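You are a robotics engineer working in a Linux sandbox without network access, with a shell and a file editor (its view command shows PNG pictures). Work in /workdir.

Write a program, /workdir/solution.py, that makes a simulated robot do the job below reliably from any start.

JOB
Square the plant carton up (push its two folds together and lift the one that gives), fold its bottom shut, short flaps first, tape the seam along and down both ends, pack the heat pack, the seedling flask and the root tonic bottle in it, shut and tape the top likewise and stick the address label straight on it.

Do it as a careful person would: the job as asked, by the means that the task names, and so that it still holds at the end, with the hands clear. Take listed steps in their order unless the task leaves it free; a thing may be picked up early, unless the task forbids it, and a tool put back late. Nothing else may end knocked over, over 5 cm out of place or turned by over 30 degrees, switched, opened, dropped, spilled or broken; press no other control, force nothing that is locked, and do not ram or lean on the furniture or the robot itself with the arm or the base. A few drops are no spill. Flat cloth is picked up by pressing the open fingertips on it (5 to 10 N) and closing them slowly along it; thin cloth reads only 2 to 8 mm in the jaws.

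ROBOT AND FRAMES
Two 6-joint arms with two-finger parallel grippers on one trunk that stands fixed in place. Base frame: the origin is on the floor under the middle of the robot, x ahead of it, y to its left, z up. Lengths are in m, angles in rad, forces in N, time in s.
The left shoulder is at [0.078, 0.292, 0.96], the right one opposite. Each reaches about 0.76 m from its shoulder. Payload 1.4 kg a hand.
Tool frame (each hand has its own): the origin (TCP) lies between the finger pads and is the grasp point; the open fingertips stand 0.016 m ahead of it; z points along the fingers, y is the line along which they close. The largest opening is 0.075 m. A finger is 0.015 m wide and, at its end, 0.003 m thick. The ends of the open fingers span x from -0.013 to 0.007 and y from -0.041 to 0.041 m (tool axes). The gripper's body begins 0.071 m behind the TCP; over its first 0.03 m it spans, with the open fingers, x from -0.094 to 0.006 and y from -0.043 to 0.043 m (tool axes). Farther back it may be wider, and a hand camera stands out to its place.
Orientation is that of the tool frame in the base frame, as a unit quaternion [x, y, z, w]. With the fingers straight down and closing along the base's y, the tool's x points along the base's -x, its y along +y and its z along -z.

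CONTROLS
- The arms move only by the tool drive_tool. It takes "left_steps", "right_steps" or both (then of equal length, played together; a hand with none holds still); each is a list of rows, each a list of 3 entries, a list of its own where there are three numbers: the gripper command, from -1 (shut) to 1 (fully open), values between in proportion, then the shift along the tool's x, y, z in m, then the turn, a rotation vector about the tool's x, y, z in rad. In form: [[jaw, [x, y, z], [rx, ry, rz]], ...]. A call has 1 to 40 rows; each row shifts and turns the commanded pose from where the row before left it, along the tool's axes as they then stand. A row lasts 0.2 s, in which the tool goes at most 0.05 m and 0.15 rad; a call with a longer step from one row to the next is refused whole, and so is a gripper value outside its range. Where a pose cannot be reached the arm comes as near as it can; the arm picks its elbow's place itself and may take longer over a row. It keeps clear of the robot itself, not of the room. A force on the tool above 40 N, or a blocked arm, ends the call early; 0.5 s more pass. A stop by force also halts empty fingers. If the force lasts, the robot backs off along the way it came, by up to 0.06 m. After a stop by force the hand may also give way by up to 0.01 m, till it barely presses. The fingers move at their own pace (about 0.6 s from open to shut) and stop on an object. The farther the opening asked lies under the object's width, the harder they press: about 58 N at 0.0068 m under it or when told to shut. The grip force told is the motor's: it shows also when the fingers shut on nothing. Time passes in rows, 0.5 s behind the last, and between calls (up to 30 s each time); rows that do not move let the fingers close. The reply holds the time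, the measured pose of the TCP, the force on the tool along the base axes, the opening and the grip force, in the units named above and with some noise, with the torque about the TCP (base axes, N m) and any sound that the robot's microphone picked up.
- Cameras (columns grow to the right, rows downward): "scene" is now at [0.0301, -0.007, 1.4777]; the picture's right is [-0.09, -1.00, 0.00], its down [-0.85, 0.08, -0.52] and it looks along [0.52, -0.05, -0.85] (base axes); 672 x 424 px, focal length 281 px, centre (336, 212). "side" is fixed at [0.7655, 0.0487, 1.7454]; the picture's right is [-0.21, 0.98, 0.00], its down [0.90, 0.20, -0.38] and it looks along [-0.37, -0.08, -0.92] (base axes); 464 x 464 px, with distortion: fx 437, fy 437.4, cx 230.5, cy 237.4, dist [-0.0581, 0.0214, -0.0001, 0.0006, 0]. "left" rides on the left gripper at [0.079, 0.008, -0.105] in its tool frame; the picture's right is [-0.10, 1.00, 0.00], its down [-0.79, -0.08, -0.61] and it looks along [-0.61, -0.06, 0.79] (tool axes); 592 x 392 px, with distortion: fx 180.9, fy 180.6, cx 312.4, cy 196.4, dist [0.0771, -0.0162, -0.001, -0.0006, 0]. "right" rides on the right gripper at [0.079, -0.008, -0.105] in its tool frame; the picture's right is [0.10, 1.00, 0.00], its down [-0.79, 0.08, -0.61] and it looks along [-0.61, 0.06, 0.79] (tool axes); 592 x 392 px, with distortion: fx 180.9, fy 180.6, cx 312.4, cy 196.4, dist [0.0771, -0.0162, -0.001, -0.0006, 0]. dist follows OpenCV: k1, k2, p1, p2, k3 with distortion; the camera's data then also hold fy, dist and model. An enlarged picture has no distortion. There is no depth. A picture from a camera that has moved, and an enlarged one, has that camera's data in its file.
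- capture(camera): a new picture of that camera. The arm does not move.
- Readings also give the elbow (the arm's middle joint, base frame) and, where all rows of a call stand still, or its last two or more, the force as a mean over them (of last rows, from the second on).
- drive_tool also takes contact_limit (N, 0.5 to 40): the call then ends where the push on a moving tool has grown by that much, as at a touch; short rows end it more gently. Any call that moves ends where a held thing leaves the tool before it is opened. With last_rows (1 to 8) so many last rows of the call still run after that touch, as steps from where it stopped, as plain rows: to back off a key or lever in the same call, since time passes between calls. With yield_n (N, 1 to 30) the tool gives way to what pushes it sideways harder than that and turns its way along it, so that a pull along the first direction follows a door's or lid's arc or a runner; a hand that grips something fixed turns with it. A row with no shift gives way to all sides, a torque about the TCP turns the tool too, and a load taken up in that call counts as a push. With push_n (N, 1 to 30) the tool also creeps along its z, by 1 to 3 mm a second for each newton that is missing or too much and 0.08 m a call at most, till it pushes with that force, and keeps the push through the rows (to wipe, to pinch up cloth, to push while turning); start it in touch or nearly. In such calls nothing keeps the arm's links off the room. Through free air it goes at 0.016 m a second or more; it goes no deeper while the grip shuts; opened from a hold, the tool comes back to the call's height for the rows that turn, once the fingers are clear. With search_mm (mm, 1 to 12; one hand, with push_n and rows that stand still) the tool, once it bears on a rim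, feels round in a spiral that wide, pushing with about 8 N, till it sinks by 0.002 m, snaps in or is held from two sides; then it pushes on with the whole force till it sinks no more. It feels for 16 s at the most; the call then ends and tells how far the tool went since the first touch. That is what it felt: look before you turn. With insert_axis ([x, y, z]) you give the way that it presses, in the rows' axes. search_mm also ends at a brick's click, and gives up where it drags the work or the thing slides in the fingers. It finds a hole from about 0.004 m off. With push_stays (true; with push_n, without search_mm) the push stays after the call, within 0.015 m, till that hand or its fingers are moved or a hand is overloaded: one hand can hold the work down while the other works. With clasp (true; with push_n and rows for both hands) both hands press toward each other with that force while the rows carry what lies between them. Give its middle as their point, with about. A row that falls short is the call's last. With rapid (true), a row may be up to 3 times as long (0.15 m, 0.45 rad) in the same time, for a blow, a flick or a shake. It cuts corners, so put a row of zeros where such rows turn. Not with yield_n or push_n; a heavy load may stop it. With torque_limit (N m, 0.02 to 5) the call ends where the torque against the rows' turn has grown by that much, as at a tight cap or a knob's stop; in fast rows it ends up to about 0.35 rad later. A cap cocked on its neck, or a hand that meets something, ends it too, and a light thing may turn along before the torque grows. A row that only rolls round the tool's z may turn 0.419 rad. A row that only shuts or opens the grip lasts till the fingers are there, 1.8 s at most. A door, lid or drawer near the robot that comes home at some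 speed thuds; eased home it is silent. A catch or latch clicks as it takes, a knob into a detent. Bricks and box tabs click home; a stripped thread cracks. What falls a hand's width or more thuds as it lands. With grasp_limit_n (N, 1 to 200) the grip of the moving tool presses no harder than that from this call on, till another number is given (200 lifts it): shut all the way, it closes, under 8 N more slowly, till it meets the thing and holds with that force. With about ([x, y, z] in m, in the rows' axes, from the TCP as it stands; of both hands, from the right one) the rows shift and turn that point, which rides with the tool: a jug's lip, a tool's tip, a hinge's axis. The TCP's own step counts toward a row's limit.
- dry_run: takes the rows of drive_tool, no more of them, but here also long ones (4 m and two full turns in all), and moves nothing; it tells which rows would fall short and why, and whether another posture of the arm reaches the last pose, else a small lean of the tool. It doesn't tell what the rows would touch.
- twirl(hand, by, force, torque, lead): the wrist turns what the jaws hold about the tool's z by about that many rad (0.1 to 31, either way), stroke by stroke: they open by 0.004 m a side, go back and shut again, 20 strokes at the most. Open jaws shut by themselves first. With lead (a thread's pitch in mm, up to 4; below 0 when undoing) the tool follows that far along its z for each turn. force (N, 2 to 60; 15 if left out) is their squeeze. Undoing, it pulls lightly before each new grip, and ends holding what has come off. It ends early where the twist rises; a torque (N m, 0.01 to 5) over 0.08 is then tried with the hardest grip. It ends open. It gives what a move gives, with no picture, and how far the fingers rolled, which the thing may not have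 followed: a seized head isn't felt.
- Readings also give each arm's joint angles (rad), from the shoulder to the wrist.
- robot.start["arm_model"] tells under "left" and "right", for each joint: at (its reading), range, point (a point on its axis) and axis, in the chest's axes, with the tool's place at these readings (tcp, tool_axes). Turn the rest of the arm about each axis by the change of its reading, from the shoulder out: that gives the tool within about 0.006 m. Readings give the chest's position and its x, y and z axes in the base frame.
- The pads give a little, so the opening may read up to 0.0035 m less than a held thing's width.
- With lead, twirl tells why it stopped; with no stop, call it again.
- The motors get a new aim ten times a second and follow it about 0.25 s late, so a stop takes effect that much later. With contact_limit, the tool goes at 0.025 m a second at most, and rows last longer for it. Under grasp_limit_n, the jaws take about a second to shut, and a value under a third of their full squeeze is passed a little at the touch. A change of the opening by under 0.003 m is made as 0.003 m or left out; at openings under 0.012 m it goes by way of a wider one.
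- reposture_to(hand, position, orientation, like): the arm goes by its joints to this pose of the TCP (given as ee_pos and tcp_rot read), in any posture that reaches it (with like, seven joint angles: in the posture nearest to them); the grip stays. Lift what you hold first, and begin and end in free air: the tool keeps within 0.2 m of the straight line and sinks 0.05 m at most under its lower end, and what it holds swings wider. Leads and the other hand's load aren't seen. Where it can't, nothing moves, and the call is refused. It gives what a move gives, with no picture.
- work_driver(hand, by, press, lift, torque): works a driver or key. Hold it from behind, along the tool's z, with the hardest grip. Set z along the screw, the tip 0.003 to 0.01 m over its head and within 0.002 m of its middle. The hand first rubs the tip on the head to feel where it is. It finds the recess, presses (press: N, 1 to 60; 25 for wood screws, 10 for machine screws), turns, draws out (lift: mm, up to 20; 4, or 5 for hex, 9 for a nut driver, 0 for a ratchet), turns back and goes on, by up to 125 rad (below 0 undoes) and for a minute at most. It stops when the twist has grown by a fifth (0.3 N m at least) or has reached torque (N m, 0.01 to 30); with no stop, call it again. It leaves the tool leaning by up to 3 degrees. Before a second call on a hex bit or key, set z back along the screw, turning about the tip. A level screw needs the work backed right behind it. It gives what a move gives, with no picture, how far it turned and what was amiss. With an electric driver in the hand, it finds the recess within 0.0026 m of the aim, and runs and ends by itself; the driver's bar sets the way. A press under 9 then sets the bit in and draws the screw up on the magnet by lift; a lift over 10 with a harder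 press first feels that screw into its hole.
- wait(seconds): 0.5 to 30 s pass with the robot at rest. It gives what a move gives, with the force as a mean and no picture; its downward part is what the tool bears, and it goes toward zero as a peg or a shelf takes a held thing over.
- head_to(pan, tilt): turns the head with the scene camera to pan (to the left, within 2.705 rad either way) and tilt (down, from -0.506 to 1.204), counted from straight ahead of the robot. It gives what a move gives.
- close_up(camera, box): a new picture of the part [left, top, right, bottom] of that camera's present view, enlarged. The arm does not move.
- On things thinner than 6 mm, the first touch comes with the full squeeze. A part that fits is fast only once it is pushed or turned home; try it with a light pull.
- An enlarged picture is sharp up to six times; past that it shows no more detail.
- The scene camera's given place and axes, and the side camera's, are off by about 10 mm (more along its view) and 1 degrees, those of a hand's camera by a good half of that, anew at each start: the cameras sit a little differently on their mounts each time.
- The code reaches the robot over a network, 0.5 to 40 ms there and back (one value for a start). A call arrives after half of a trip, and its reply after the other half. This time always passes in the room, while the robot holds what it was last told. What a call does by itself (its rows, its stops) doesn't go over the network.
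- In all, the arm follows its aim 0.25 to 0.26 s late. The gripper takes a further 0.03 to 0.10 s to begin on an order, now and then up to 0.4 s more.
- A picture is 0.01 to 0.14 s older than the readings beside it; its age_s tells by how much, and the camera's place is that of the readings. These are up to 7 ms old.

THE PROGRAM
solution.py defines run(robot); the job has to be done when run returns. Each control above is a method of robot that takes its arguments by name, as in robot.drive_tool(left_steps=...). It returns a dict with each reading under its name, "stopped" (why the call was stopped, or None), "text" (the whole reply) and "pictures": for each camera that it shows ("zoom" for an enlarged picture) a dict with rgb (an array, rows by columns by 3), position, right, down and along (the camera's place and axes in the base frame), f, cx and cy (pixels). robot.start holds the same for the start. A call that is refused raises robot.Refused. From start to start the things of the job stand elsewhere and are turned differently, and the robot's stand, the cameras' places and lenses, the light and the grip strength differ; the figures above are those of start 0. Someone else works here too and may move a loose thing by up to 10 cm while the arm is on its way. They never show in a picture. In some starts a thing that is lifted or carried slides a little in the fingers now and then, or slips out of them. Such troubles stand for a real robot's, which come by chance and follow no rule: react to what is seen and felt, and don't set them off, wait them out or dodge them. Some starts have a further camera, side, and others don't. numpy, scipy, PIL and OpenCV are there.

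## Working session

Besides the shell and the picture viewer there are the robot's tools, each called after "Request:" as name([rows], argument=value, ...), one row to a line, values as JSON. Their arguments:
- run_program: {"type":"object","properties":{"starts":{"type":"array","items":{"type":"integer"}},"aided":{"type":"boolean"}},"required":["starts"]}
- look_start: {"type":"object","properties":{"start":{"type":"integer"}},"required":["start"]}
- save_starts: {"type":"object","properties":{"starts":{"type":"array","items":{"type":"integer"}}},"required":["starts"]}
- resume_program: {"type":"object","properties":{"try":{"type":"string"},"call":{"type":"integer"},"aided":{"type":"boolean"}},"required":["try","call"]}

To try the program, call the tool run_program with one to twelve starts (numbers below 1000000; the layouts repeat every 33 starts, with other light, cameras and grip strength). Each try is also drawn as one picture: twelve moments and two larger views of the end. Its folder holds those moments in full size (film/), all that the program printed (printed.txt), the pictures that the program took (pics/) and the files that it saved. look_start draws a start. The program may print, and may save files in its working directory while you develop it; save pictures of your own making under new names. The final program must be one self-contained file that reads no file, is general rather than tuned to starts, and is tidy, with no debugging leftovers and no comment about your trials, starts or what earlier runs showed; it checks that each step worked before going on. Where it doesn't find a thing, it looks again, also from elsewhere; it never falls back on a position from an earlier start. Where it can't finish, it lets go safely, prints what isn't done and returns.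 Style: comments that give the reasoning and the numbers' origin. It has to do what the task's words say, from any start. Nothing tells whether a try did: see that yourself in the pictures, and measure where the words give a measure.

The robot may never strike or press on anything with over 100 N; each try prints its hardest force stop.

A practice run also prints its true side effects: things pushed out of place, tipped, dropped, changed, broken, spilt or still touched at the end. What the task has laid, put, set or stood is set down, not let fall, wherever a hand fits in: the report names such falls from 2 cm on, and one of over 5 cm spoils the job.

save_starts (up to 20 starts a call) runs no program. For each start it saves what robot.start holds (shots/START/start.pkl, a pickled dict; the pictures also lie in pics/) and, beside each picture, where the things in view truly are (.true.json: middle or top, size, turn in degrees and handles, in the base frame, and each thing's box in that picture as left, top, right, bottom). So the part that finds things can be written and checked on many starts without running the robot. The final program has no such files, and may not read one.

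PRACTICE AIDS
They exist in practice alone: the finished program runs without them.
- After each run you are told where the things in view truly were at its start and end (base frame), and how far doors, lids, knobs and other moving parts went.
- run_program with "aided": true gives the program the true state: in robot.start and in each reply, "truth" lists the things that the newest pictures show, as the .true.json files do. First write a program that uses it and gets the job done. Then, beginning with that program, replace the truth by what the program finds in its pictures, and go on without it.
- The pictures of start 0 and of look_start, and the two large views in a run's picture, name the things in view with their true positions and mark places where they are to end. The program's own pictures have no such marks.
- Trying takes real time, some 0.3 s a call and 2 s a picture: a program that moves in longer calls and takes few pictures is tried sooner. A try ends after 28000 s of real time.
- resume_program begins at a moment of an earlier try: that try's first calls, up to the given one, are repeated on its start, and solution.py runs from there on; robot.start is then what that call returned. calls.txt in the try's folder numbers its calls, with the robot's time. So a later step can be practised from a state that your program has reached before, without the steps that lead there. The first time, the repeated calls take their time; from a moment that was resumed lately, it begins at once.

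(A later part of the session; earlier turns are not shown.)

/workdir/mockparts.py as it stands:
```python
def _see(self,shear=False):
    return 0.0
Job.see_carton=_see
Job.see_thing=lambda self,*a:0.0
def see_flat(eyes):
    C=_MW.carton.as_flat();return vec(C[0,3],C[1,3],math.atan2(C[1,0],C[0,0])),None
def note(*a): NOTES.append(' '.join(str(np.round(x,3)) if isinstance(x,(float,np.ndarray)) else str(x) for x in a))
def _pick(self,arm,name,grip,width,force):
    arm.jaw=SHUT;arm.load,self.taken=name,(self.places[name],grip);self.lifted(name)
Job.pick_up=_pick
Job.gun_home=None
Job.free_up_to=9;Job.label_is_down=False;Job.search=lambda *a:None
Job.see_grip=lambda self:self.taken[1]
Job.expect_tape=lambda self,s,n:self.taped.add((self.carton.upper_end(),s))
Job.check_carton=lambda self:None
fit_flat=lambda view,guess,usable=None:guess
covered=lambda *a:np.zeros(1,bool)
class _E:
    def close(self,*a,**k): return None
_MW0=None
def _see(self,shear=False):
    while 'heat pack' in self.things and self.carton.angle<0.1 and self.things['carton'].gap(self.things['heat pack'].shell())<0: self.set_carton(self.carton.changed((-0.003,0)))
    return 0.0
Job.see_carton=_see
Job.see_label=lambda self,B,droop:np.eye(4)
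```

```bash
cd /workdir && ./lv 128 200 | tail -30 && ./tg 128 200 470 500 "plant carton"
```

```text
[598] carton False [0.4813 0.0013 0.871 ] 91.42710378693181 [41720] fill 0.972 off 0.0018
[602] with room 0.015 0.017 None
[605] carton False [ 0.4813 -0.0006  0.871 ] 91.42710378693181 [41733] fill 0.975 off 0.0025
[615] squeeze 0.019072702832552316
[620] carton False [ 0.6019 -0.0063  0.871 ] 91.42710378693181 [30997, 32238] fill 0.936 off 0.3467
[621] carton True [ 0.6006 -0.005   0.871 ] 91.42710378693181 [16425, 17371] fill 0.929 off 0.3469
[625] MISHAP it did not work
   T  [0.597, 0.074, 0.797] 0.0 90 {}
[627] carton False [ 0.6    -0.0044  0.871 ] 91.42710378693181 [40294] fill 0.934 off 0.0006
[631] with room 0.015 0.017 None
[634] carton False [ 0.5994 -0.0044  0.871 ] 91.42710378693181 [40373] fill 0.946 off 0.0006
[640] squeeze 0.02101775926392631
[645] carton False [ 0.4756 -0.0006  0.871 ] 91.42710378693181 [42844, 43459] fill 0.985 off 0.2307
[646] carton True [ 0.4781 -0.0006  0.871 ] 91.42710378693181 [23119, 23590] fill 0.980 off 0.2307
[650] MISHAP it did not work
   T  [0.416, 0.079, 0.854] 91.0 91 {}
   T  [0.416, 0.079, 0.854] 91.0 91 {}
Traceback (most recent call last):
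  File "solution.py", line 3109, in run
    try: main(w)
         ~~~~^^^
  File "solution.py", line 3150, in main
    try: w.do(*steps[w.next][1:]);w.next+=1
         ~~~~^^^^^^^^^^^^^^^^^^^^
  File "solution.py", line 2953, in do
    raise mishap
  File "solution.py", line 2948, in do
    raise Mishap("it did not work")
<run_path>.Mishap: it did not work

470  r1 0.423 -0.098 0.887 o36.0 g0 | 0.388 0.095 0.871 y-149 t90
471  r1 0.424 -0.099 0.892 o36.0 g0 | 0.388 0.095 0.871 y-149 t90
472  r1 0.427 -0.097 0.895 o36.0 g0 | 0.388 0.095 0.871 y-149 t90
473  l2 0.307 0.080 0.907 o35.0 g0 r2 0.421 -0.091 0.890 o36.0 g0 | 0.388 0.096 0.871 y-149 t90
474  l3 0.307 0.074 0.910 o35.0 g0 r3 0.415 -0.087 0.890 o36.0 g0 | 0.388 0.099 0.872 y-151 t90
475  l14 0.404 0.110 1.000 o35.0 g0 r14 0.422 -0.079 0.979 o36.0 g0 | 0.449 0.097 0.930 y-177 t92
476  l12 0.515 0.093 0.951 o35.0 g0 r12 0.526 -0.092 0.946 o36.0 g0 | 0.492 0.078 0.878 y19 t90
477  l5 0.515 0.093 0.930 o35.0 g0 r5 0.526 -0.092 0.925 o36.0 g0 | 0.493 0.078 0.858 y13 t90
478  l2 0.516 0.098 0.927 o35.0 g0 r2 0.526 -0.097 0.927 o36.0 g0 | 0.493 0.076 0.854 y90 t88
479  l2 0.519 0.118 0.933 o35.0 g0 r2 0.527 -0.117 0.931 o36.0 g0 | 0.493 0.076 0.854 y90 t88
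480  l26 0.248 0.556 1.010 o35.0 g0 | 0.493 0.076 0.854 y90 t88
481  r25 0.254 -0.530 1.006 o36.0 g0 | 0.493 0.076 0.854 y90 t88
494  l29 0.387 0.111 0.927 o35.0 g0
495  r29 0.415 -0.116 0.903 o36.0 g0
497  l2 0.387 0.105 0.908 o35.0 g0 r2 0.416 -0.108 0.886 o36.0 g0 | 0.493 0.076 0.854 y90 t88
498  l1 0.392 0.102 0.913 o35.0 g0 | 0.493 0.076 0.854 y90 t88
499  r1 0.414 -0.108 0.886 o36.0 g0 | 0.493 0.076 0.854 y90 t88
500  l2 0.392 0.096 0.910 o35.0 g0 r2 0.414 -0.098 0.886 o36.0 g0 | 0.493 0.076 0.854 y90 t88
```

```bash
cd /workdir && cat src/h_i_turn.py && wc -l src/*.py
```

```text
# ------------------------------------------------------- turning the carton over

CLASP = 10              # N from each side: enough to seat all four fingertips, so that the carton cannot pivot
CLASP_OPENINGS = (0.05, 0.035)          # on the end walls and on the long walls
LEVEL = 0.19            # sine of the fingers' slope: steeper than 15 degrees, their tips slide on an upright wall


def carton_way(carton, axis, xy, count):
    """The carton on its way up, a quarter turn over about this axis, and down at its new place with the axis square to the robot."""
    F, lift, way = level_frame(carton, axis), 0.02, []
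    for s in np.linspace(0, 1, count):
        R = rot(UP, min(1, 2 * s) * (math.pi / 2 - heading_of(carton, axis))) @ rot(F[:3, 1], s ** 1.5 * math.pi / 2)
        way.append(Carton(R @ carton.T[:3, :3], F[:2, 3] + s * (np.asarray(xy) - F[:2, 3]), carton.angle, carton.flaps))
    top = max(c.T[2, 3] for c in way) + lift
    heights = np.interp(np.linspace(0, 1, count), (0, 0.4, 0.75, 1), (way[0].T[2, 3] + lift, top, top, way[-1].T[2, 3] + lift))
    return [carton] + [c.moved(shifted(c.T, max(z - c.T[2, 3], lift) * UP)) for c, z in zip(way, heights)] + [way[-1]]


def clasp_way(hand, cartons, axis, pitch, x, z, inward, camera_in):
    """The hand's poses with both fingertips on the wall that faces along the axis, for each of these cartons.

    The hand swivels about the line between its fingertips, to point at least that far inward and to stay near level.
    """
    s, first, way = SIDE[hand], inv(cartons[0].T) @ level_frame(cartons[0], axis), []
    for c in cartons:
        T = c.T @ first
        slope = abs((T[:3, :3] @ rot(EY, pitch))[2, 0])
        a = max(inward, math.acos(LEVEL / max(slope, LEVEL)))
        way.append(T @ tip_pose(vec(x, s * (END, SIDE_WALL)[axis], z),
                                rot(EY, pitch) @ rot(UP, -s * a) @ frame(EX, -s * camera_in * UP), TIP_CORNER[camera_in]))
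    return way


def clasp_holds(axis):
    """For each spot on the two walls, the holds there. Both hands must press at the same spot, or the carton spins.

    The two fingertips stand along the wall's length where they can: that keeps the soft tube from shearing.
    """
    if axis == 1:
        return [[(rad(pitch), -0.075, 0.028, rad(inward), camera_in) for camera_in in (-1, 1) for inward in (55, 50) for pitch in (20, 15, 10, 25)]]
    return [[(rad(pitch), x, z, rad(inward), camera_in) for camera_in in (-1, 1) for inward in (60, 70, 80, 50)
             for pitch in (0, 15, -15, -30, -45) if abs(x) + 0.026 * math.sin(rad(abs(pitch))) < 0.048]
            for x, z in ((-0.03, 0.04), (-0.02, 0.025), (-0.038, 0.05))]


class Turning(Handling):
    """The carton is carried and turned between both hands, as it is too wide for one and too light to grip hard."""

    def plan_turn(self, axis, xy, carton):
        states, best = carton_way(carton, axis, xy, 5), (-1.0, None)
        for holds in clasp_holds(axis):
            i, k, room = self.best_ways({arm: [clasp_way(arm.hand, states, axis, *hold) for hold in holds] for arm in self.rig.arms},
                                        states, dict.fromkeys(self.rig.arms, CLASP_OPENINGS[axis]), 0.015)
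            note("carry", i, k, room)
            if room > best[0]:
                best = (room, (holds[i], holds[k]))
            if room > 0.012:
                break
        return best

    def turn_carton(self, axis, xy):
        xy = self.spot(xy)
        _, holds = self.with_room(partial(self.plan_turn, axis, xy))
        arms, way = self.rig.arms, carton_way(self.carton, axis, xy, 25)
        paths = {arm: clasp_way(arm.hand, way, axis, *hold) for arm, hold in zip(arms, holds)}
        outward = {arm: [SIDE[arm.hand] * level_frame(c, axis)[:3, 1] for c in way] for arm in arms}

        def go(steps, force, away=0.0):
            return self.rig.play({arm: [shifted(paths[arm][i], away * outward[arm][i]) for i in steps] for arm in arms},
                                 {arm: [-force * outward[arm][i] for i in steps] for arm in arms})

        for arm, hold in zip(arms, holds):
            arm.jaw, arm.push_at = jaw_for(CLASP_OPENINGS[axis]), TIP_CORNER[hold[-1]]
            self.travel(arm, shifted(paths[arm][0], 0.015 * outward[arm][0] + 0.02 * UP))
        self.check_carton()
        unturned = self.carton.changed(xy - self.carton.T[:2, 3], math.pi / 2 - heading_of(self.carton, axis))
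        self.set_carton(self.carton, way[-1], unturned)
        go([0, 0], 0, 0.008)
        for arm in arms:
            arm.settle(0.002)
        go([0, 0], 0)
        go([0, 0], CLASP)
        if DEBUG: DEBUG("clasped")
        go(range(14), CLASP)
        if DEBUG: DEBUG("mid")
        go(range(14, len(way) - 1), CLASP)
        if DEBUG: DEBUG("turned")
        self.rig.move_both(*(shifted(paths[arm][-1], -0.002 * UP) for arm in arms), step=0.005, pushes=[arm.push for arm in arms])
        squeeze = sum((arm.aim - arm.read())[:3, 3] @ outward[arm][-1] for arm in arms)
        note("squeeze", squeeze)
        if squeeze > 0.03:
            raise Mishap("the carton has slipped from between the hands")
        go([-1, -1], 0)
        go([-1, -1], 0, 0.02)
        self.set_carton(way[-1], unturned)
   135 src/a_kin.py
   252 src/b_rig.py
   202 src/c_see.py
   100 src/d_room.py
   121 src/dev.py
   173 src/e_cal.py
   158 src/f_carton.py
   160 src/f_things.py
   124 src/g_job.py
   153 src/g_look.py
   230 src/h_hold.py
    97 src/h_i_turn.py
   263 src/h_square.py
   132 src/j_fold.py
   295 src/k_tape.py
   257 src/l_pack.py
   147 src/m_label.py
   142 src/x_job.py
    13 src/z_run.py
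  3154 total
```

```bash
cd /workdir && ./lv 128 200 | awk -F'[][]' '$2>=455 && $2<=530' | cut -c1-200; cat src/x_job.py
```

```text
[457] carton False [0.4339 0.0307 0.871 ] 91.42710378693181 [39853] fill 0.966 off 0.0050
[462] with room 0.003054183344715772 0.005054183344715772 None
[465] carton False [0.432  0.0307 0.871 ] 91.42710378693181 [40719] fill 0.980 off 0.0019
[477] squeeze 0.009756110099905653
[482] carton False [ 0.4844 -0.0006  0.871 ] 91.42710378693181 [37220, 37695] fill 0.976 off 0.2321
[483] carton True [ 0.4844 -0.0006  0.871 ] 91.42710378693181 [20397, 20718] fill 0.975 off 0.2321
[487] MISHAP it did not work
[489] carton False [ 0.4838 -0.0006  0.871 ] 91.42710378693181 [42976] fill 0.978 off 0.0006
[493] with room 0.015 0.017 None
[496] carton False [ 0.4838 -0.0013  0.871 ] 91.42710378693181 [42509] fill 0.979 off 0.0006
[504] squeeze 0.020760989366991195
[509] carton False [ 0.5994 -0.0019  0.871 ] 91.42710378693181 [30561, 32273] fill 0.934 off 0.3449
[510] carton True [ 0.6    -0.0025  0.871 ] 91.42710378693181 [16623, 17416] fill 0.929 off 0.3455
[514] MISHAP it did not work
[516] carton False [ 0.5988 -0.0025  0.871 ] 91.42710378693181 [39708] fill 0.934 off 0.0017
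[520] with room 0.015 0.017 None
[523] carton False [ 0.5969 -0.0013  0.871 ] 91.42710378693181 [39145] fill 0.947 off 0.0027


# ------------------------------------------------------------- the whole job

class Job(Labelling):
    def __init__(self, robot):
        self.rig = Rig(robot)
        self.eyes = Eyes(self.rig)
        Room.__init__(self, self.rig)
        self.gun_home, self.lost, self.free_up_to, self.taped, self.label_is_down = None, None, math.inf, set(), False

    def prepare(self):
        rig = self.rig
        rig.call("head_to", pan=0.1, tilt=1.0)
        rig.play({arm: arm.arc(PARK[arm.hand]) for arm in rig.arms})
        if not any(calibrate(rig, self.eyes) for _ in range(3)):
            raise Mishap("the cameras cannot be matched to the flat carton")
        self.set_carton(lying(flat_pose(*see_flat(self.eyes)[0]), FLAT_ANGLE))
        self.set_table(*find_table(self.eyes.look()))
        for name in PARTS:
            self.search(name)

    def draw_back(self, arm):
        """Take the push off, let go of the carton and rise clear of it."""
        arm.restart()
        if arm.load not in (None, "label") and self.has_lost(arm):
            self.lost = (arm.load, arm.aim @ inv(self.taken[1]))
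            self.laid(arm, self.lost[1])
        if apart(arm.aim, PARK[arm.hand])[0] < 0.03:
            return
        arm.move(arm.aim)
        if arm.load is None:
            arm.grip(max(arm.jaw, jaw_for(arm.opening() + 0.012)))
            arm.move(lean_in(arm, arm.aim @ pose((0, 0, -0.035))), step=0.012)
        for _ in range(10):
            if min(t.gap(self.balls(arm)) for t in self.things.values()) > 0.02:
                break
            arm.move(lean_in(arm, shifted(arm.aim, 0.025 * UP)))

    def let_go(self):
        """Draw the hands back and put down what the left one holds."""
        for arm in self.rig.arms:
            self.draw_back(arm)
        self.park(self.rig.right)
        if self.rig.left.load == "gun":
            self.lay_gun(*self.taken)
        elif self.rig.left.load:
            self.set_down(self.rig.left.load, *self.taken, 0.06)

    def recover(self):
        self.let_go()
        is_tube = abs(self.carton.T[2, 2]) < 0.5 and not self.taped
        self.look_round(shear=is_tube and self.carton.angle > rad(10))
        if self.lost:
            self.find_lost(*self.lost)
            self.lost = None

    def do(self, step, has_worked):
        """Every step starts from what is seen, so after a mishap it can simply be begun again."""
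        mishap = None
        for _ in range(7):
            try:
                if mishap:
                    self.recover()
                if not has_worked():
                    step()
                    self.look_round()
                if has_worked():
                    return
                raise Mishap("it did not work")
            except (Mishap, self.rig.robot.Refused) as error:
                mishap = error
                note("MISHAP", str(error)[:150])
                if DEBUG: DEBUG("mishap")
        raise mishap

    def give_up(self):
        """Leave the place as tidy as may be, with the hands clear."""
        try:
            self.let_go()
            if self.gun_home is not None and not self.gun_is_home():
                self.carry_gun(self.gun_home)
            self.park()
        except (Mishap, self.rig.robot.Refused) as error:
            print("Could not tidy up, as %s." % error)

    def gun_is_ready(self):
        G = self.places["gun"]
        return G[1, 3] > self.bench_edge and self.rig.left.margin(G @ WORK_GRIP) > 0.02

    def gun_is_home(self):
        d, a = apart(self.places["gun"], self.gun_home)
        return d < 0.025 and a < rad(12)

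    def make_room(self):
        flat = self.carton.as_flat()
        y = self.flat_goal(vec(*flat[:2, 3], yaw_of(flat)))[1]
        note("room", y, self.bench_edge - y)
        self.free_up_to = min(y + FLAT_HALF[1] + 0.125, self.bench_edge - 0.16)
        if not self.clear_table(self.free_up_to):
            self.lay_flat_carton()
            if not self.clear_table(self.free_up_to):
                raise Mishap("an item cannot be reached")

    def stand_bottom_up(self):
        if self.carton.angle < rad(80):
            self.square_up()
        self.turn_carton(0, FOLDING_SPOT)

    def tape(self):
        if not self.gun_is_ready():
            self.carry_gun(self.crosswise())
        if self.is_untaped():
            self.bring_carton(self.taping_spot(), TAPING_HEADING, 0.014, rad(4))
        self.take_gun(WORK_GRIP)
        self.raise_gun()
        self.tape_seam()
        self.lay_gun(*self.taken)

    def closing(self, end, name):
        def folded(flap):
            return self.carton.flaps[end][flap] > rad(40)

        return [("fold the %s's short flaps in" % name, self.fold_short_flaps, lambda: folded(RIGHT)),
                ("crease the %s's far flap" % name, self.crease_far_flap, lambda: folded(FRONT) or folded(BACK)),
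                ("crease the %s's near flap" % name, self.crease_near_flap, lambda: folded(FRONT) and folded(BACK)),
                ("shut and tape the " + name, self.tape, lambda: all((end, stretch) in self.taped for stretch in STRETCHES))]

    def steps(self):
        """What is to be done, how, and the test that it has worked."""
        return [("lay the tape gun ready", lambda: self.carry_gun(self.crosswise()), self.gun_is_ready),
                ("make room", self.make_room, lambda: not self.in_the_way(self.free_up_to)),
                ("square the carton up", self.square_up, lambda: self.carton.angle > rad(86)),
                ("stand it bottom up", self.stand_bottom_up, lambda: self.carton.T[2, 2] < -0.9),
                *self.closing(BOTTOM, "bottom"),
                ("tip it on end", lambda: self.turn_carton(1, TIPPING_SPOT), lambda: self.carton.T[2, 2] > -0.5),
                ("stand it upright", lambda: self.right_carton(self.spot(PACKING_SPOT), PACKING_HEADING), lambda: self.carton.T[2, 2] > 0.9),
                *(("pack the " + name, partial(self.pack, name), lambda name=name: name not in self.places) for name in PACKING),
                *self.closing(TOP, "top"),
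                ("put the tape gun back", lambda: self.carry_gun(self.gun_home), self.gun_is_home),
                ("stick the label on", self.stick_label, lambda: self.label_on_carton() is not None),
                ("press it down", self.press_label, lambda: self.label_is_down)]
```

```bash
cd /workdir && cat src/h_hold.py
```

```text
# ------------------------------------------- watching the carton and sliding it

SHORT_FLAPS, LONG_FLAPS = (RIGHT, LEFT), (FRONT, BACK)
# Where the arms' reach and their joints' ranges serve each part of the work best.
FOLDING_SPOT, TIPPING_SPOT, PACKING_SPOT = vec(0.48, 0.0), vec(0.50, 0.0), vec(0.46, 0.01)
TAPING_HEADING = rad(32)        # of the seam: the gun arm passes on its left, the holding arm on its right
STAND_OFF = pose((0, 0, -0.04))         # in the tool's frame: from where a flap is approached
TIP_CORNER = {1: vec(0.007, 0, TIP), -1: vec(-0.0065, 0, TIP)}       # on the camera's side and on the other; the pads grip there
DEBUG = None


def level_frame(carton, axis=0):
    """At the carton's middle: y along this one of its axes, to the robot's left; z up."""
    u = unit(carton.T[:3, axis] * (1, 1, 0))
    u *= np.sign(u[1])
    return pose(carton.T[:3, 3], np.column_stack([np.cross(u, UP), u, UP]))


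def heading_of(carton, axis=0):
    return math.atan2(*level_frame(carton, axis)[1::-1, 1])


def with_flaps(carton, flaps, angle):
    """The carton with these of its upper flaps folded in by angle."""
    other = copy.copy(carton)
    other.flaps = {end: f.copy() for end, f in carton.flaps.items()}
    other.flaps[carton.upper_end()][list(flaps)] = angle
    return other


def level_axis(carton):
    """Its length, unless that stands upright."""
    return int(abs(carton.T[2, 0]) > 0.5)


def uppermost_flap(carton):
    """Of a carton that stands on end."""
    return RIGHT if carton.T[2, 0] < 0 else LEFT


def slid(carton, xy, heading, count):
    """The carton on its way over the table to xy and this heading, the first state left out."""
    shift, turn = np.asarray(xy) - carton.T[:2, 3], wrap(2 * (heading - heading_of(carton, level_axis(carton)))) / 2
    return [carton.changed(s * shift, s * turn) for s in np.arange(1, count + 1) / count]


def flap_frame(carton, flap, end):
    """At the middle of a flap's crease: z toward its free edge, x toward its inner face."""
    a, b = carton.hinges()[[flap, (flap + 1) % 4]]
    inward = unit(np.cross(b - a, UP))
    return carton.T @ pose((a + b) / 2 - BOARD / 2 * inward + end * (HEIGHT / 2 - BOARD * (flap % 2)) * UP,
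                           np.column_stack([inward, np.cross(end * UP, inward), end * UP]) @ rot(EY, carton.flaps[end][flap]))


def flap_grips(depth, flap):
    """Tool poses in a flap's frame that pinch it this far under its edge, the fingers coming from above or from one end."""
    return [pose((0, -side * along, FLAP - depth), pointing(side * math.pi / 2, rad(slope), roll))
            for along, slopes in ((0, (60, 45, 80)), (0.05, (60, 45, 80, 30)), (0.095, (45, 30, 22, 15)), (0.104, (22, 15, 8)))
            for slope in slopes for side in (-1, 1) for roll in (math.pi, 0) if along < 0.06 or flap in LONG_FLAPS]


def off_flap(T, F):
    """From T, the way off the flap whose frame is F: back a little, and over its free edge."""
    return shifted(T @ pose((0, 0, -0.02)), 0.03 * F[:3, 2])


class Handling(Looking):
    """The carton's state is kept as a model, which is fitted to a picture after every move."""

    alarm_at = np.eye(4)

    def set_carton(self, carton, *or_else):
        """The state that the carton should be in, and those that it is in if the last move failed."""
        self.carton, self.or_else = carton, or_else
        self.things["carton"] = carton.hull()

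    def see_carton(self, shear=False):
        """Find the carton near where it should be, or failing that farther off. Returns how far off it was."""
        guesses = (self.carton, *self.or_else)
        for far in (False, True):
            view = self.eyes.close(np.vstack([c.plates().reshape(-1, 3) for c in guesses]), margin=0.45 if far else 0.2)
            hidden = self.hiding()
            if self.carton.T[2, 2] > 0.9:       # what is packed in it or stuck on it is no card
                hidden = np.vstack([hidden, vec(*(self.carton.T[:3, 3] + RIM * UP), 0.04)])
            fits = [fit_carton(view, hidden, guess, shear, far) for guess in guesses]
            carton, fill, _ = max(fits, key=lambda fit: fit[2])
            off = np.abs(carton.plates() - self.carton.plates()).max()
            note("carton", far, carton.T[:3, 3], math.degrees(carton.angle), [int(f[2]) for f in fits], "fill %.3f off %.4f" % (fill, off))
            if fill > 0.8 if far else fill > 0.88 and off < 0.04:       # a true fit is filled by 0.9 and more
                self.set_carton(carton)
                return off
        raise Mishap("the carton is not to be seen")

    def look_round(self, shear=False):
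        self.park()
        self.see_carton(shear)
        self.survey()

    def check_carton(self):
        """With the hands over the carton, a look is only good enough to tell whether it has been moved.

        If the free look after such an alarm finds it in the same place, the hands misled, and they would again.
        """
        before = self.carton
        if apart(before.T, self.alarm_at)[0] > 0.008:
            try:
                moved = self.see_carton() > 0.022
            except Mishap:
                moved = True
            if moved:
                self.alarm_at = before.T
                raise Mishap("the carton has been moved")
            self.set_carton(before)

    def plan_pinch(self, flap, end, states, depth):
        """The room, the arm and its poses for holding this flap through these states of the carton."""
        frames = [flap_frame(c, flap, end) for c in states]
        ways, best = [[F @ grip for F in frames] for grip in flap_grips(depth, flap)], (-1.0,)
        free = self.carton_room(states[2::2]) + 0.005
        for arm in self.rig.arms:
            i, room = self.best_ways({arm: [[way[0] @ STAND_OFF, *way[::4], off_flap(way[-1], frames[-1])] for way in ways]},
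                                     [states[0], *states[::4], states[-1]], {arm: BOARD}, pinched=(flap, end))
            note("pinch", flap, arm.hand, i, room)
            best = max(best, (min(room, free), arm, ways[i]), key=lambda b: b[0])
        return best

    def pinch_flap(self, arm, T, flap, end):
        """The flap may be bent a little, so the jaws come as wide open as there is room for."""
        opening = next((width for width in (0.07, 0.055) if
                        self.room_on(arm, [T @ STAND_OFF, T], [self.carton] * 2, width, 0.01, (flap, end)) > 0.01), 0.04)
        arm.jaw, arm.push_at = jaw_for(opening), np.zeros(3)
        way, out = [T, T @ STAND_OFF], flap_frame(self.carton, flap, end)[:3, 2]
        while self.things["carton"].gap(self.balls(arm, way[-1], opening)[:FINGER_BALLS]) < 0.018 and len(way) < 7:
            way.append(lean_in(arm, shifted(way[-1] @ pose((0, 0, -0.005)), 0.01 * out)))
        self.park(self.other(arm))
        self.travel(arm, way.pop())
        self.check_carton()
        arm.settle(0.003, 2)
        arm.move(*way[::-1], step=0.015)
        note("at flap", arm.read()[:3, 3] - T[:3, 3])
        arm.settle(0.002)
        arm.grip(PINCH, 10)
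        note("pinch", opening, arm.opening(), self.rig.reply[arm.hand + "_gripper_force"])
        if not arm.is_squeezing():
            raise Mishap("the jaws missed the flap")

    def leave_flap(self, arm, carton, flap, opening=0.04):
        """Let go, and draw the whole hand clear of the carton, which stands like this now."""
        arm.grip(jaw_for(opening))
        self.set_carton(carton)
        way = [lean_in(arm, off_flap(arm.aim, flap_frame(carton, flap, carton.upper_end())))]
        while self.things["carton"].gap(self.balls(arm, way[-1])) < 0.02 and len(way) < 6:
            way.append(lean_in(arm, shifted(way[-1], 0.02 * UP)))
        arm.move(*way, step=0.02)

    def spot(self, xy):
        """This place, or the nearest to its left at which the carton can turn without touching the feeder."""
        while self.things["feeder"].gap(np.array([(*xy, TABLE + 0.04, math.hypot(END, SIDE_WALL))])) < 0.01:
            xy = xy + vec(0, 0.005)
        return xy

    def taping_spot(self):
        """The bottom's seam lies higher than the top's, so it must be nearer for the gun to reach its far end."""
        return self.spot(vec(max(0.432, self.table_edge + 0.09) if self.carton.upper_end() == BOTTOM else 0.45, 0.032))

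    def slide_carton(self, xy, heading):
        """The standing carton is led by one of its upper long flaps, or if it is on end by the uppermost flap."""
        states, end, best = [self.carton] + slid(self.carton, xy, heading, 12), self.carton.upper_end(), (-1.0,)
        flaps = [uppermost_flap(self.carton)] if level_axis(self.carton) else LONG_FLAPS
        for flap in sorted(flaps, key=lambda flap: flap_frame(self.carton, flap, end)[0, 3]):
            if best[0] < 0.012:
                best = max(best, (*self.plan_pinch(flap, end, states, 0.012), flap), key=lambda b: b[0])
        note("slide", xy, heading, best[0])
        if best[0] < 0:
            raise Mishap("no hand finds room to slide the carton")
        _, arm, way, flap = best
        self.pinch_flap(arm, way[0], flap, end)
        self.rig.play({arm: through(arm.aim, way[1:], 0.012, 0.06)})
        arm.settle(0.002)
        self.leave_flap(arm, states[-1], flap)

    def plan_push(self, arm, states):
        """The room and the way for pushing the lying tube sideways, with both fingertips at the foot of a short wall.

        A push on a leaning wall would fold the tube up, so there the fingertips glide on the table and meet the fold.
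        """
        s, height = SIDE[arm.hand], 0.03 if states[0].angle > rad(75) else 0.001
        foot = vec(0, FLAT_HALF[1] - (s < 0) * LENGTH + s * BOARD, height)
        holds = [tip_pose(foot, rot(EX, -s * rad(lean)) @ frame(-UP, -s * side * EX), TIP_CORNER[side])
                 for lean in ((35, 50, 62) if height > 0.01 else (0, 5, 10)) for side in (1, -1)]
        frames = [c.as_flat() for c in states]
        ways = [[frames[0] @ shifted(T, (0, 0.015 * s, z)) for z in (0.04, 0)] + [C @ T for C in frames] for T in holds]
        i, room = self.best_ways({arm: [[shifted(T, 0.01 * UP) for T in way] for way in ways]}, states[:1] * 2 + states, {arm: MAX_OPENING}, 0.01)
        note("push", arm.hand, i, room)
        return min(room, self.carton_room(states[1:])), ways[i]

    def push_tube(self, arm, way, goal):
        arm.jaw, arm.push_at = OPEN, vec(0, 0, TIP)
        self.travel(arm, way[0])
        self.check_carton()
        arm.move(shifted(way[1], 0.006 * UP), step=0.015)
        arm.settle()
        arm.move(way[1], push=-UP)
        arm.move(*way[2:], step=0.008, push=-UP + unit((way[-1] - way[2])[:3, 3]))
        arm.move(way[-1] @ inv(way[2]) @ way[0], step=0.015)
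        self.set_carton(goal)
        self.park()
        self.see_carton(shear=True)

    def with_room(self, plan):
        """plan(carton) gives its room first. If that is short, a lying tube is pushed to where it is not."""
        best = plan(self.carton)
        most, push = best[0] + 0.002, None
        for dy in (-0.04, 0.04, -0.07, -0.10, 0.07, -0.13) if abs(self.carton.T[2, 2]) < 0.5 else ():
            if most > 0.009:
                break
            states = [self.carton] + slid(self.carton, self.carton.T[:2, 3] + (0, dy), math.pi / 2, 4)
            arm = self.rig.left if dy < 0 else self.rig.right
            room, way = self.plan_push(arm, states)
            if room > most and (room := min(room, plan(states[-1])[0])) > most:
                most, push = room, (arm, way, states[-1])
        note("with room", best[0], most, push and push[2].T[:2, 3])
        if push:
            self.push_tube(*push)
            best = plan(self.carton)
        if best[0] < -0.004:
            raise Mishap("the hands find no room at the carton")
        return best
```

```bash
cd /workdir && ls runs/128 | head -20; ls runs/128/*200* | head -30; cat src/f_carton.py
```

```text
# ---------------------------------------------------------------- the carton

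END, SIDE_WALL, RIM = LENGTH / 2 + BOARD, WIDTH / 2 + BOARD, HEIGHT / 2 + BOARD / 2     # outer half sizes when shut
TOP, BOTTOM = 1, -1
FRONT, RIGHT, BACK, LEFT = range(4)
LYING = np.column_stack([EY, UP, EX])       # the carton's axes as it lies at first, its bottom toward the robot


class Carton:
    """Four walls hinged into a loop, with a flap at each end of each.

    T is its middle: x along the long walls, y from the front wall to the back wall, z toward the top flaps.
    angle is 0 when flat and a right angle when square; flaps[end] holds how far each flap is folded in.
    """

    def __init__(self, R, xy, angle=math.pi / 2, flaps=None):
        self.angle = angle
        self.flaps = {TOP: np.zeros(4), BOTTOM: np.zeros(4)} if flaps is None else {e: f.copy() for e, f in flaps.items()}
        self.T = pose((*xy[:2], 0.0), R)
        self.T[2, 3] = TABLE - self.plates()[..., 2].min()

    def hinges(self):
        """The four creases between the walls, from the left fold round by the front wall."""
        rise = WIDTH / 2 * vec(-math.cos(self.angle), math.sin(self.angle), 0)
        return np.array([s * LENGTH / 2 * EX + r * rise for s, r in ((1, -1), (-1, -1), (-1, 1), (1, 1))])

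    def plates(self):
        """The eight corners of each wall and flap."""
        hinges, out = self.hinges(), []
        for i in range(4):
            a, b = hinges[i], hinges[(i + 1) % 4]
            along = unit(b - a)
            normal = vec(-along[1], along[0], 0)
            short = BOARD * (i % 2)                     # the short flaps hinge one board lower, and are longer
            ends = np.array([a, b]) + BOARD / 2 * normal
            out.append((ends, -(HEIGHT / 2 - short) * UP, (HEIGHT - 2 * short) * UP, normal))
            for end in (TOP, BOTTOM):
                c, s = math.cos(self.flaps[end][i]), math.sin(self.flaps[end][i])
                out.append((ends + 0.003 * np.array([along, -along]), end * (HEIGHT / 2 - short) * UP,
                            (FLAP + short) * (end * c * UP - s * normal), c * normal + end * s * UP))
        ends, start, reach, normal = (np.array(a) for a in zip(*out))
        corner = (ends[:, :, None, None] + start[:, None, None, None] + vec(0, 1)[:, None, None] * reach[:, None, None, None]
                  + vec(-1, 1)[:, None] * BOARD / 2 * normal[:, None, None, None])
        return apply(self.T, corner.reshape(12, 8, 3))

    def gaps(self, balls, but=None):
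        """Each ball's distance from the nearest wall or flap, leaving out the flap but (its wall and end)."""
        plates = self.plates()
        if but is not None:
            plates = np.delete(plates, 3 * but[0] + (1 if but[1] == TOP else 2), 0)
        axes = np.stack([plates[:, i] - plates[:, 0] for i in (4, 2, 1)], 1)
        size = np.linalg.norm(axes, axis=2)
        p = np.einsum("pij,pbj->pbi", axes / size[..., None], balls[:, :3] - plates.mean(1)[:, None])
        return np.linalg.norm(np.maximum(np.abs(p) - size[:, None] / 2, 0), axis=2).min(0) - balls[:, 3]

    def upper_end(self):
        """The end whose flaps are free to be worked: the top, unless it stands bottom up."""
        return TOP if self.T[2, 2] > -0.5 else BOTTOM

    def moved(self, T):
        """The same carton with its middle at T, on the table or not."""
        other = copy.copy(self)
        other.T = T
        return other

    def changed(self, shift=(0, 0), turn=0.0, angle=0.0):
        return Carton(rot(UP, turn) @ self.T[:3, :3], self.T[:2, 3] + shift, self.angle + angle, self.flaps)

    def hull(self):
        p = apply(inv(self.T), self.plates().reshape(-1, 3))
        return Thing(self.T @ pose((p.max(0) + p.min(0)) / 2), (p.max(0) - p.min(0)) / 2)

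    def as_flat(self):
        """While it lies on its front wall: the frame that it would have if it fell flat."""
        R = self.T[:3, :3] @ LYING.T
        p = apply(self.T, self.hinges()[0]) - FLAT_HALF[1] * R[:, 1]
        return pose((*p[:2], TABLE), R)


def lying(C, angle):
    """The carton opened by angle from its flat place C."""
    return Carton(C[:3, :3] @ LYING, apply(C, (0, WIDTH / 2 * (1 - math.cos(angle)), 0)), angle)


def covered(view, balls, margin):
    """The pixels that these balls may hide."""
    mask = np.zeros(view.rgb.shape[:2], np.uint8)
    depth = apply(inv(view.T), balls[:, :3])[:, 2]
    for uv, d, r in zip(view.project(balls[:, :3]), depth, balls[:, 3]):
        if d > 0.02 and np.abs(uv).max() < 5000:
            cv2.circle(mask, (int(uv[0]), int(uv[1])), int(view.f[0] * (r + margin) / d), 1, -1)
    return mask > 0


def card_evidence(view, arms):
    """1 where the picture shows card, lit or shaded, -1 where not, and 0 where an arm may hide it or it is too dark to tell."""
    h, s, v = hsv_of(view.rgb)
    card = np.clip((s - 0.33) / 0.1, -1, 1)
    card = np.minimum(card, np.clip((16 - np.abs(h - 31)) / 4, -1, 1))
    card[v < 0.07] = 0
    card[(s > 0.76) & (v > 0.4)] = -1       # the heat pack's orange
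    card[covered(view, arms, 0.03) & (card < 0)] = 0
    return card


def outline(view, plates, shrink=1):
    mask = np.zeros((int(view.size[1]) // shrink, int(view.size[0]) // shrink), np.uint8)
    for uv in view.project(plates):
        points = np.round(((uv + 0.5) / shrink - 0.5) * 16).astype(np.int32)
        cv2.fillConvexPoly(mask, cv2.convexHull(points), 1, cv2.LINE_8, 4)
    return mask


def climb(score, x, steps, rounds):
    """Pattern search: try each step both ways, then halve the steps."""
    x, steps = np.array(x, float), np.array(steps, float)
    best = score(x)
    for _ in range(rounds):
        for _ in range(12):
            before = best
            for step in steps:
                for sign in (1, -1):
                    value = score(x + sign * step)
                    if value > best:
                        x, best = x + sign * step, value
                        break
            if best == before:
                break
        steps = steps / 2
    return x, best


def fit_carton(view, hidden, guess, shear=False, far=False):
    """The carton whose outline covers most card, the share of that outline that shows card, and its score."""
    evidence = card_evidence(view, hidden)

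    def made(x):
        return guess.changed(x[:2], x[2], np.clip(x[3], -guess.angle, rad(100) - guess.angle))       # the walls spring back from more

    def scorer(shrink):
        small = cv2.resize(evidence, None, fx=1 / shrink, fy=1 / shrink, interpolation=cv2.INTER_AREA)
        return lambda x: float(small[:int(view.size[1]) // shrink, :int(view.size[0]) // shrink]
                               [outline(view, made(x).plates(), shrink) > 0].sum())

    along = guess.T[:2, 0]
    steps = [(0.01, 0, 0, 0), (0, 0.01, 0, 0), (0, 0, 0.08, 0)]
    if shear:       # either long wall may be the one that is best seen
        steps += [(0, 0, 0, 0.1), (*(0.0075 * along), 0, 0.1), (*(-0.0075 * along), 0, 0.1)]
    starts = [np.zeros(4)]
    if far:
        starts = [vec(a, b, rad(turn), 0) for a in (0, -0.08, 0.08) for b in (0, -0.08, 0.08) for turn in (0, -55, 55)]
    coarse = scorer(1 if far else 2)
    x = max((climb(coarse, x, steps, 2) for x in starts), key=lambda r: r[1])[0]
    x, score = climb(scorer(1), x, np.array(steps) / 4, 3)
    seen = evidence[(outline(view, made(x).plates()) > 0) & (evidence != 0)]
    return made(x), (np.mean(seen > 0) if len(seen) > 300 else 0.0), scorels: cannot access 'runs/128': No such file or directory
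ls: cannot access 'runs/128/*200*': No such file or directory
```

```bash
cd /workdir && cat tools.py | head -60; cat lv; ls; 
```

```text
import json,glob,pickle,os,sys
TOLD=0.03
for _f in ("/tmp/a.png","/tmp/b.png"):
    if os.path.exists(_f): os.remove(_f)
for f in sorted(glob.glob('/workdir/src/[a-d]_*.py'))+sorted(glob.glob('/workdir/src/[e-y]_*.py')): exec(compile(open(f).read(),f,'exec'))
np.set_printoptions(precision=4,suppress=True,linewidth=170)
def lastrun(k=1): return sorted(glob.glob('/workdir/runs/*'),key=lambda s:int(s.split('/')[-1].split('_')[0]))[-k]
def rundir(n): return glob.glob('/workdir/runs/%03d_*'%n)[0]
def loadpic(f):
    d=json.load(open(f[:-4]+'.json')); d['rgb']=cv2.imread(f)[:,:,::-1].copy(); return d
def save(im,f='/tmp/a.png'): cv2.imwrite(f,im[:,:,::-1] if im.ndim==3 else im)
def ortho(v,x0,x1,y0,y1,z,res=0.0005,grid=0.05):
    xs=np.arange(x1,x0,-res);ys=np.arange(y1,y0,-res)
    P=np.stack(np.broadcast_arrays(xs[:,None],ys[None,:],z),-1)
    im=v.sample(v.rgb,P)
    if grid:
        for x in np.arange(math.ceil(x0/grid)*grid,x1,grid):
            r=int(round((x1-x)/res));cv2.line(im,(0,r),(im.shape[1],r),(0,255,255),1) if 0 else im.__setitem__((slice(r,r+1),slice(None,None,6)),(0,255,255));cv2.putText(im,'%.2f'%x,(0,r-2),0,0.4,(255,255,0),1)
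        for y in np.arange(math.ceil(y0/grid)*grid,y1,grid):
            c=int(round((y1-y)/res));im[::6,c:c+1]=(0,255,255);cv2.putText(im,'%.2f'%y,(c+2,12),0,0.4,(255,255,0),1)
    return im
def note(*a): print(*a)
def rundir(n,start=None): return glob.glob('/workdir/runs/%03d_start%s'%(n,'*' if start is None else start))[0]
def recpics(R):
    """records of a run with their pictures attached"""
    rec=pickle.load(open(R+'/rec.pkl','rb'));fs=sorted((f for f in glob.glob(R+'/pics/*.png') if not os.path.basename(f).startswith('000')),key=lambda f:int(os.path.basename(f).split('_')[0]))
    rs=[r for r in rec if r['pics']];fs=fs[len(fs)-len(rs):]
    for r,f in zip(rs,fs): r['file']=f
    return rs
def mpose(r,h): return pose(r['last'][h+'_ee_pos'],Rotation.from_quat(r['last'][h+'_tcp_rot']).as_matrix())
def truth0(start):
    th={}
    for f in glob.glob(f'/workdir/shots/{start}/pics/*.true.json'):
        for t in json.load(open(f))['things']: th[t['name']]=t
    return th
def true_flat(start):
    t=truth0(start)['plant carton inside'];yaw=rad(t['yaw']+90)
    return vec(*apply(flat_pose(*t['top'][:2],yaw),(0.0495,-0.075,0))[:2],yaw)

class _W: pass
def loadck(n,name,start=None):
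    import io
    N0,b=pickle.load(open(rundir(n,start)+'/ck_%s.pkl'%name,'rb'));w=Job.__new__(Job) if 'Job' in globals() else _W()
    class U(pickle.Unpickler):
        def persistent_load(self,k): return None if k in('robot','img') else globals()[k[2:]]
    w.__dict__.update(U(io.BytesIO(b)).load());return w
def recview(w,r):
    """calibrated View of a recorded picture"""
    w.rig.reply=r['last'];return w.eyes.placed(r['args']['camera'],loadpic(r['file']))
def planeview(v,M,a0,a1,b0,b1,z,res=0.00025,grid=0.01,lab=2):
    a=np.arange(a0,a1,res);b=np.arange(b0,b1,res)
    P=np.stack(np.broadcast_arrays(a[None,:],b[:,None],z),-1)
    im=v.sample(v.rgb,apply(M,P));k=int(round(grid/res))
    for i in range(0,len(a),k):
        im[::4,i]=(0,255,255)
        if i%(k*lab)==0: cv2.putText(im,'%d'%round(a[i]*1000),(i,10),0,0.35,(255,255,0))
    for i in range(0,len(b),k):
        im[i,::4]=(0,255,255)
        if i%(k*lab)==0: cv2.putText(im,'%d'%round(b[i]*1000),(0,i),0,0.35,(255,255,0))
    return im
#!/bin/bash
# ./lv [RUN [START]] : short log of the last (or a given) run
if [ -z "$1" ]; then d=$(ls -d runs/* | sort -t/ -k2 -n | tail -1); else d=$(ls -d runs/$(printf %03d $1)_start${2:-*} | head -1); fi
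grep -v "\] see \|^   I\|CKPT\|pinch . \(left\|right\)\|\] carry\|\] steer" $d/log.txt | cut -c1-${W:-130}
__pycache__
dg
ed.py
exp
final
last
layouts.pkl
lg
lv
lying.pkl
md
mj
mk
mockparts.py
mockrun
mont
pics
rc
runs
shots
solution.py
src
src_old10
src_old11
src_old12
src_old13
src_old14
src_old15
src_old16
src_old17
src_old8
src_old9
start0
tg
tl
tools.py
```

```bash
cd /workdir && ls runs/128_start200 | head -30; ./mont 3 1200 runs/128_start200/s_*mishap*.png 2>&1 | tail -1; ls runs/128_start200/s_*
```

```text
calls.txt
ck_0.pkl
ck_1.pkl
ck_2.pkl
ck_3.pkl
ck_4.pkl
ck_5.pkl
ck_6.pkl
ck_7.pkl
ck_8.pkl
film
film.png
log.txt
pics
printed.txt
rec.pkl
s_094_step1.png
s_172_step2.png
s_277_step3.png
s_300_step4.png
s_320_step5.png
s_344_step6.png
s_365_step7.png
s_462_step8.png
s_488_mishap.png
s_515_mishap.png
s_542_mishap.png
s_571_mishap.png
s_597_mishap.png
s_626_mishap.png
runs/128_start200/s_094_step1.png
runs/128_start200/s_172_step2.png
runs/128_start200/s_277_step3.png
runs/128_start200/s_300_step4.png
runs/128_start200/s_320_step5.png
runs/128_start200/s_344_step6.png
runs/128_start200/s_365_step7.png
runs/128_start200/s_462_step8.png
runs/128_start200/s_488_mishap.png
runs/128_start200/s_515_mishap.png
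runs/128_start200/s_542_mishap.png
runs/128_start200/s_571_mishap.png
runs/128_start200/s_597_mishap.png
runs/128_start200/s_626_mishap.png
runs/128_start200/s_651_mishap.png
runs/128_start200/s_652_step8.png
```

```bash
cd /workdir && ./mont 2 1200 runs/128_start200/s_462_step8.png runs/128_start200/s_488_mishap.png
```

```text
(no output)
```

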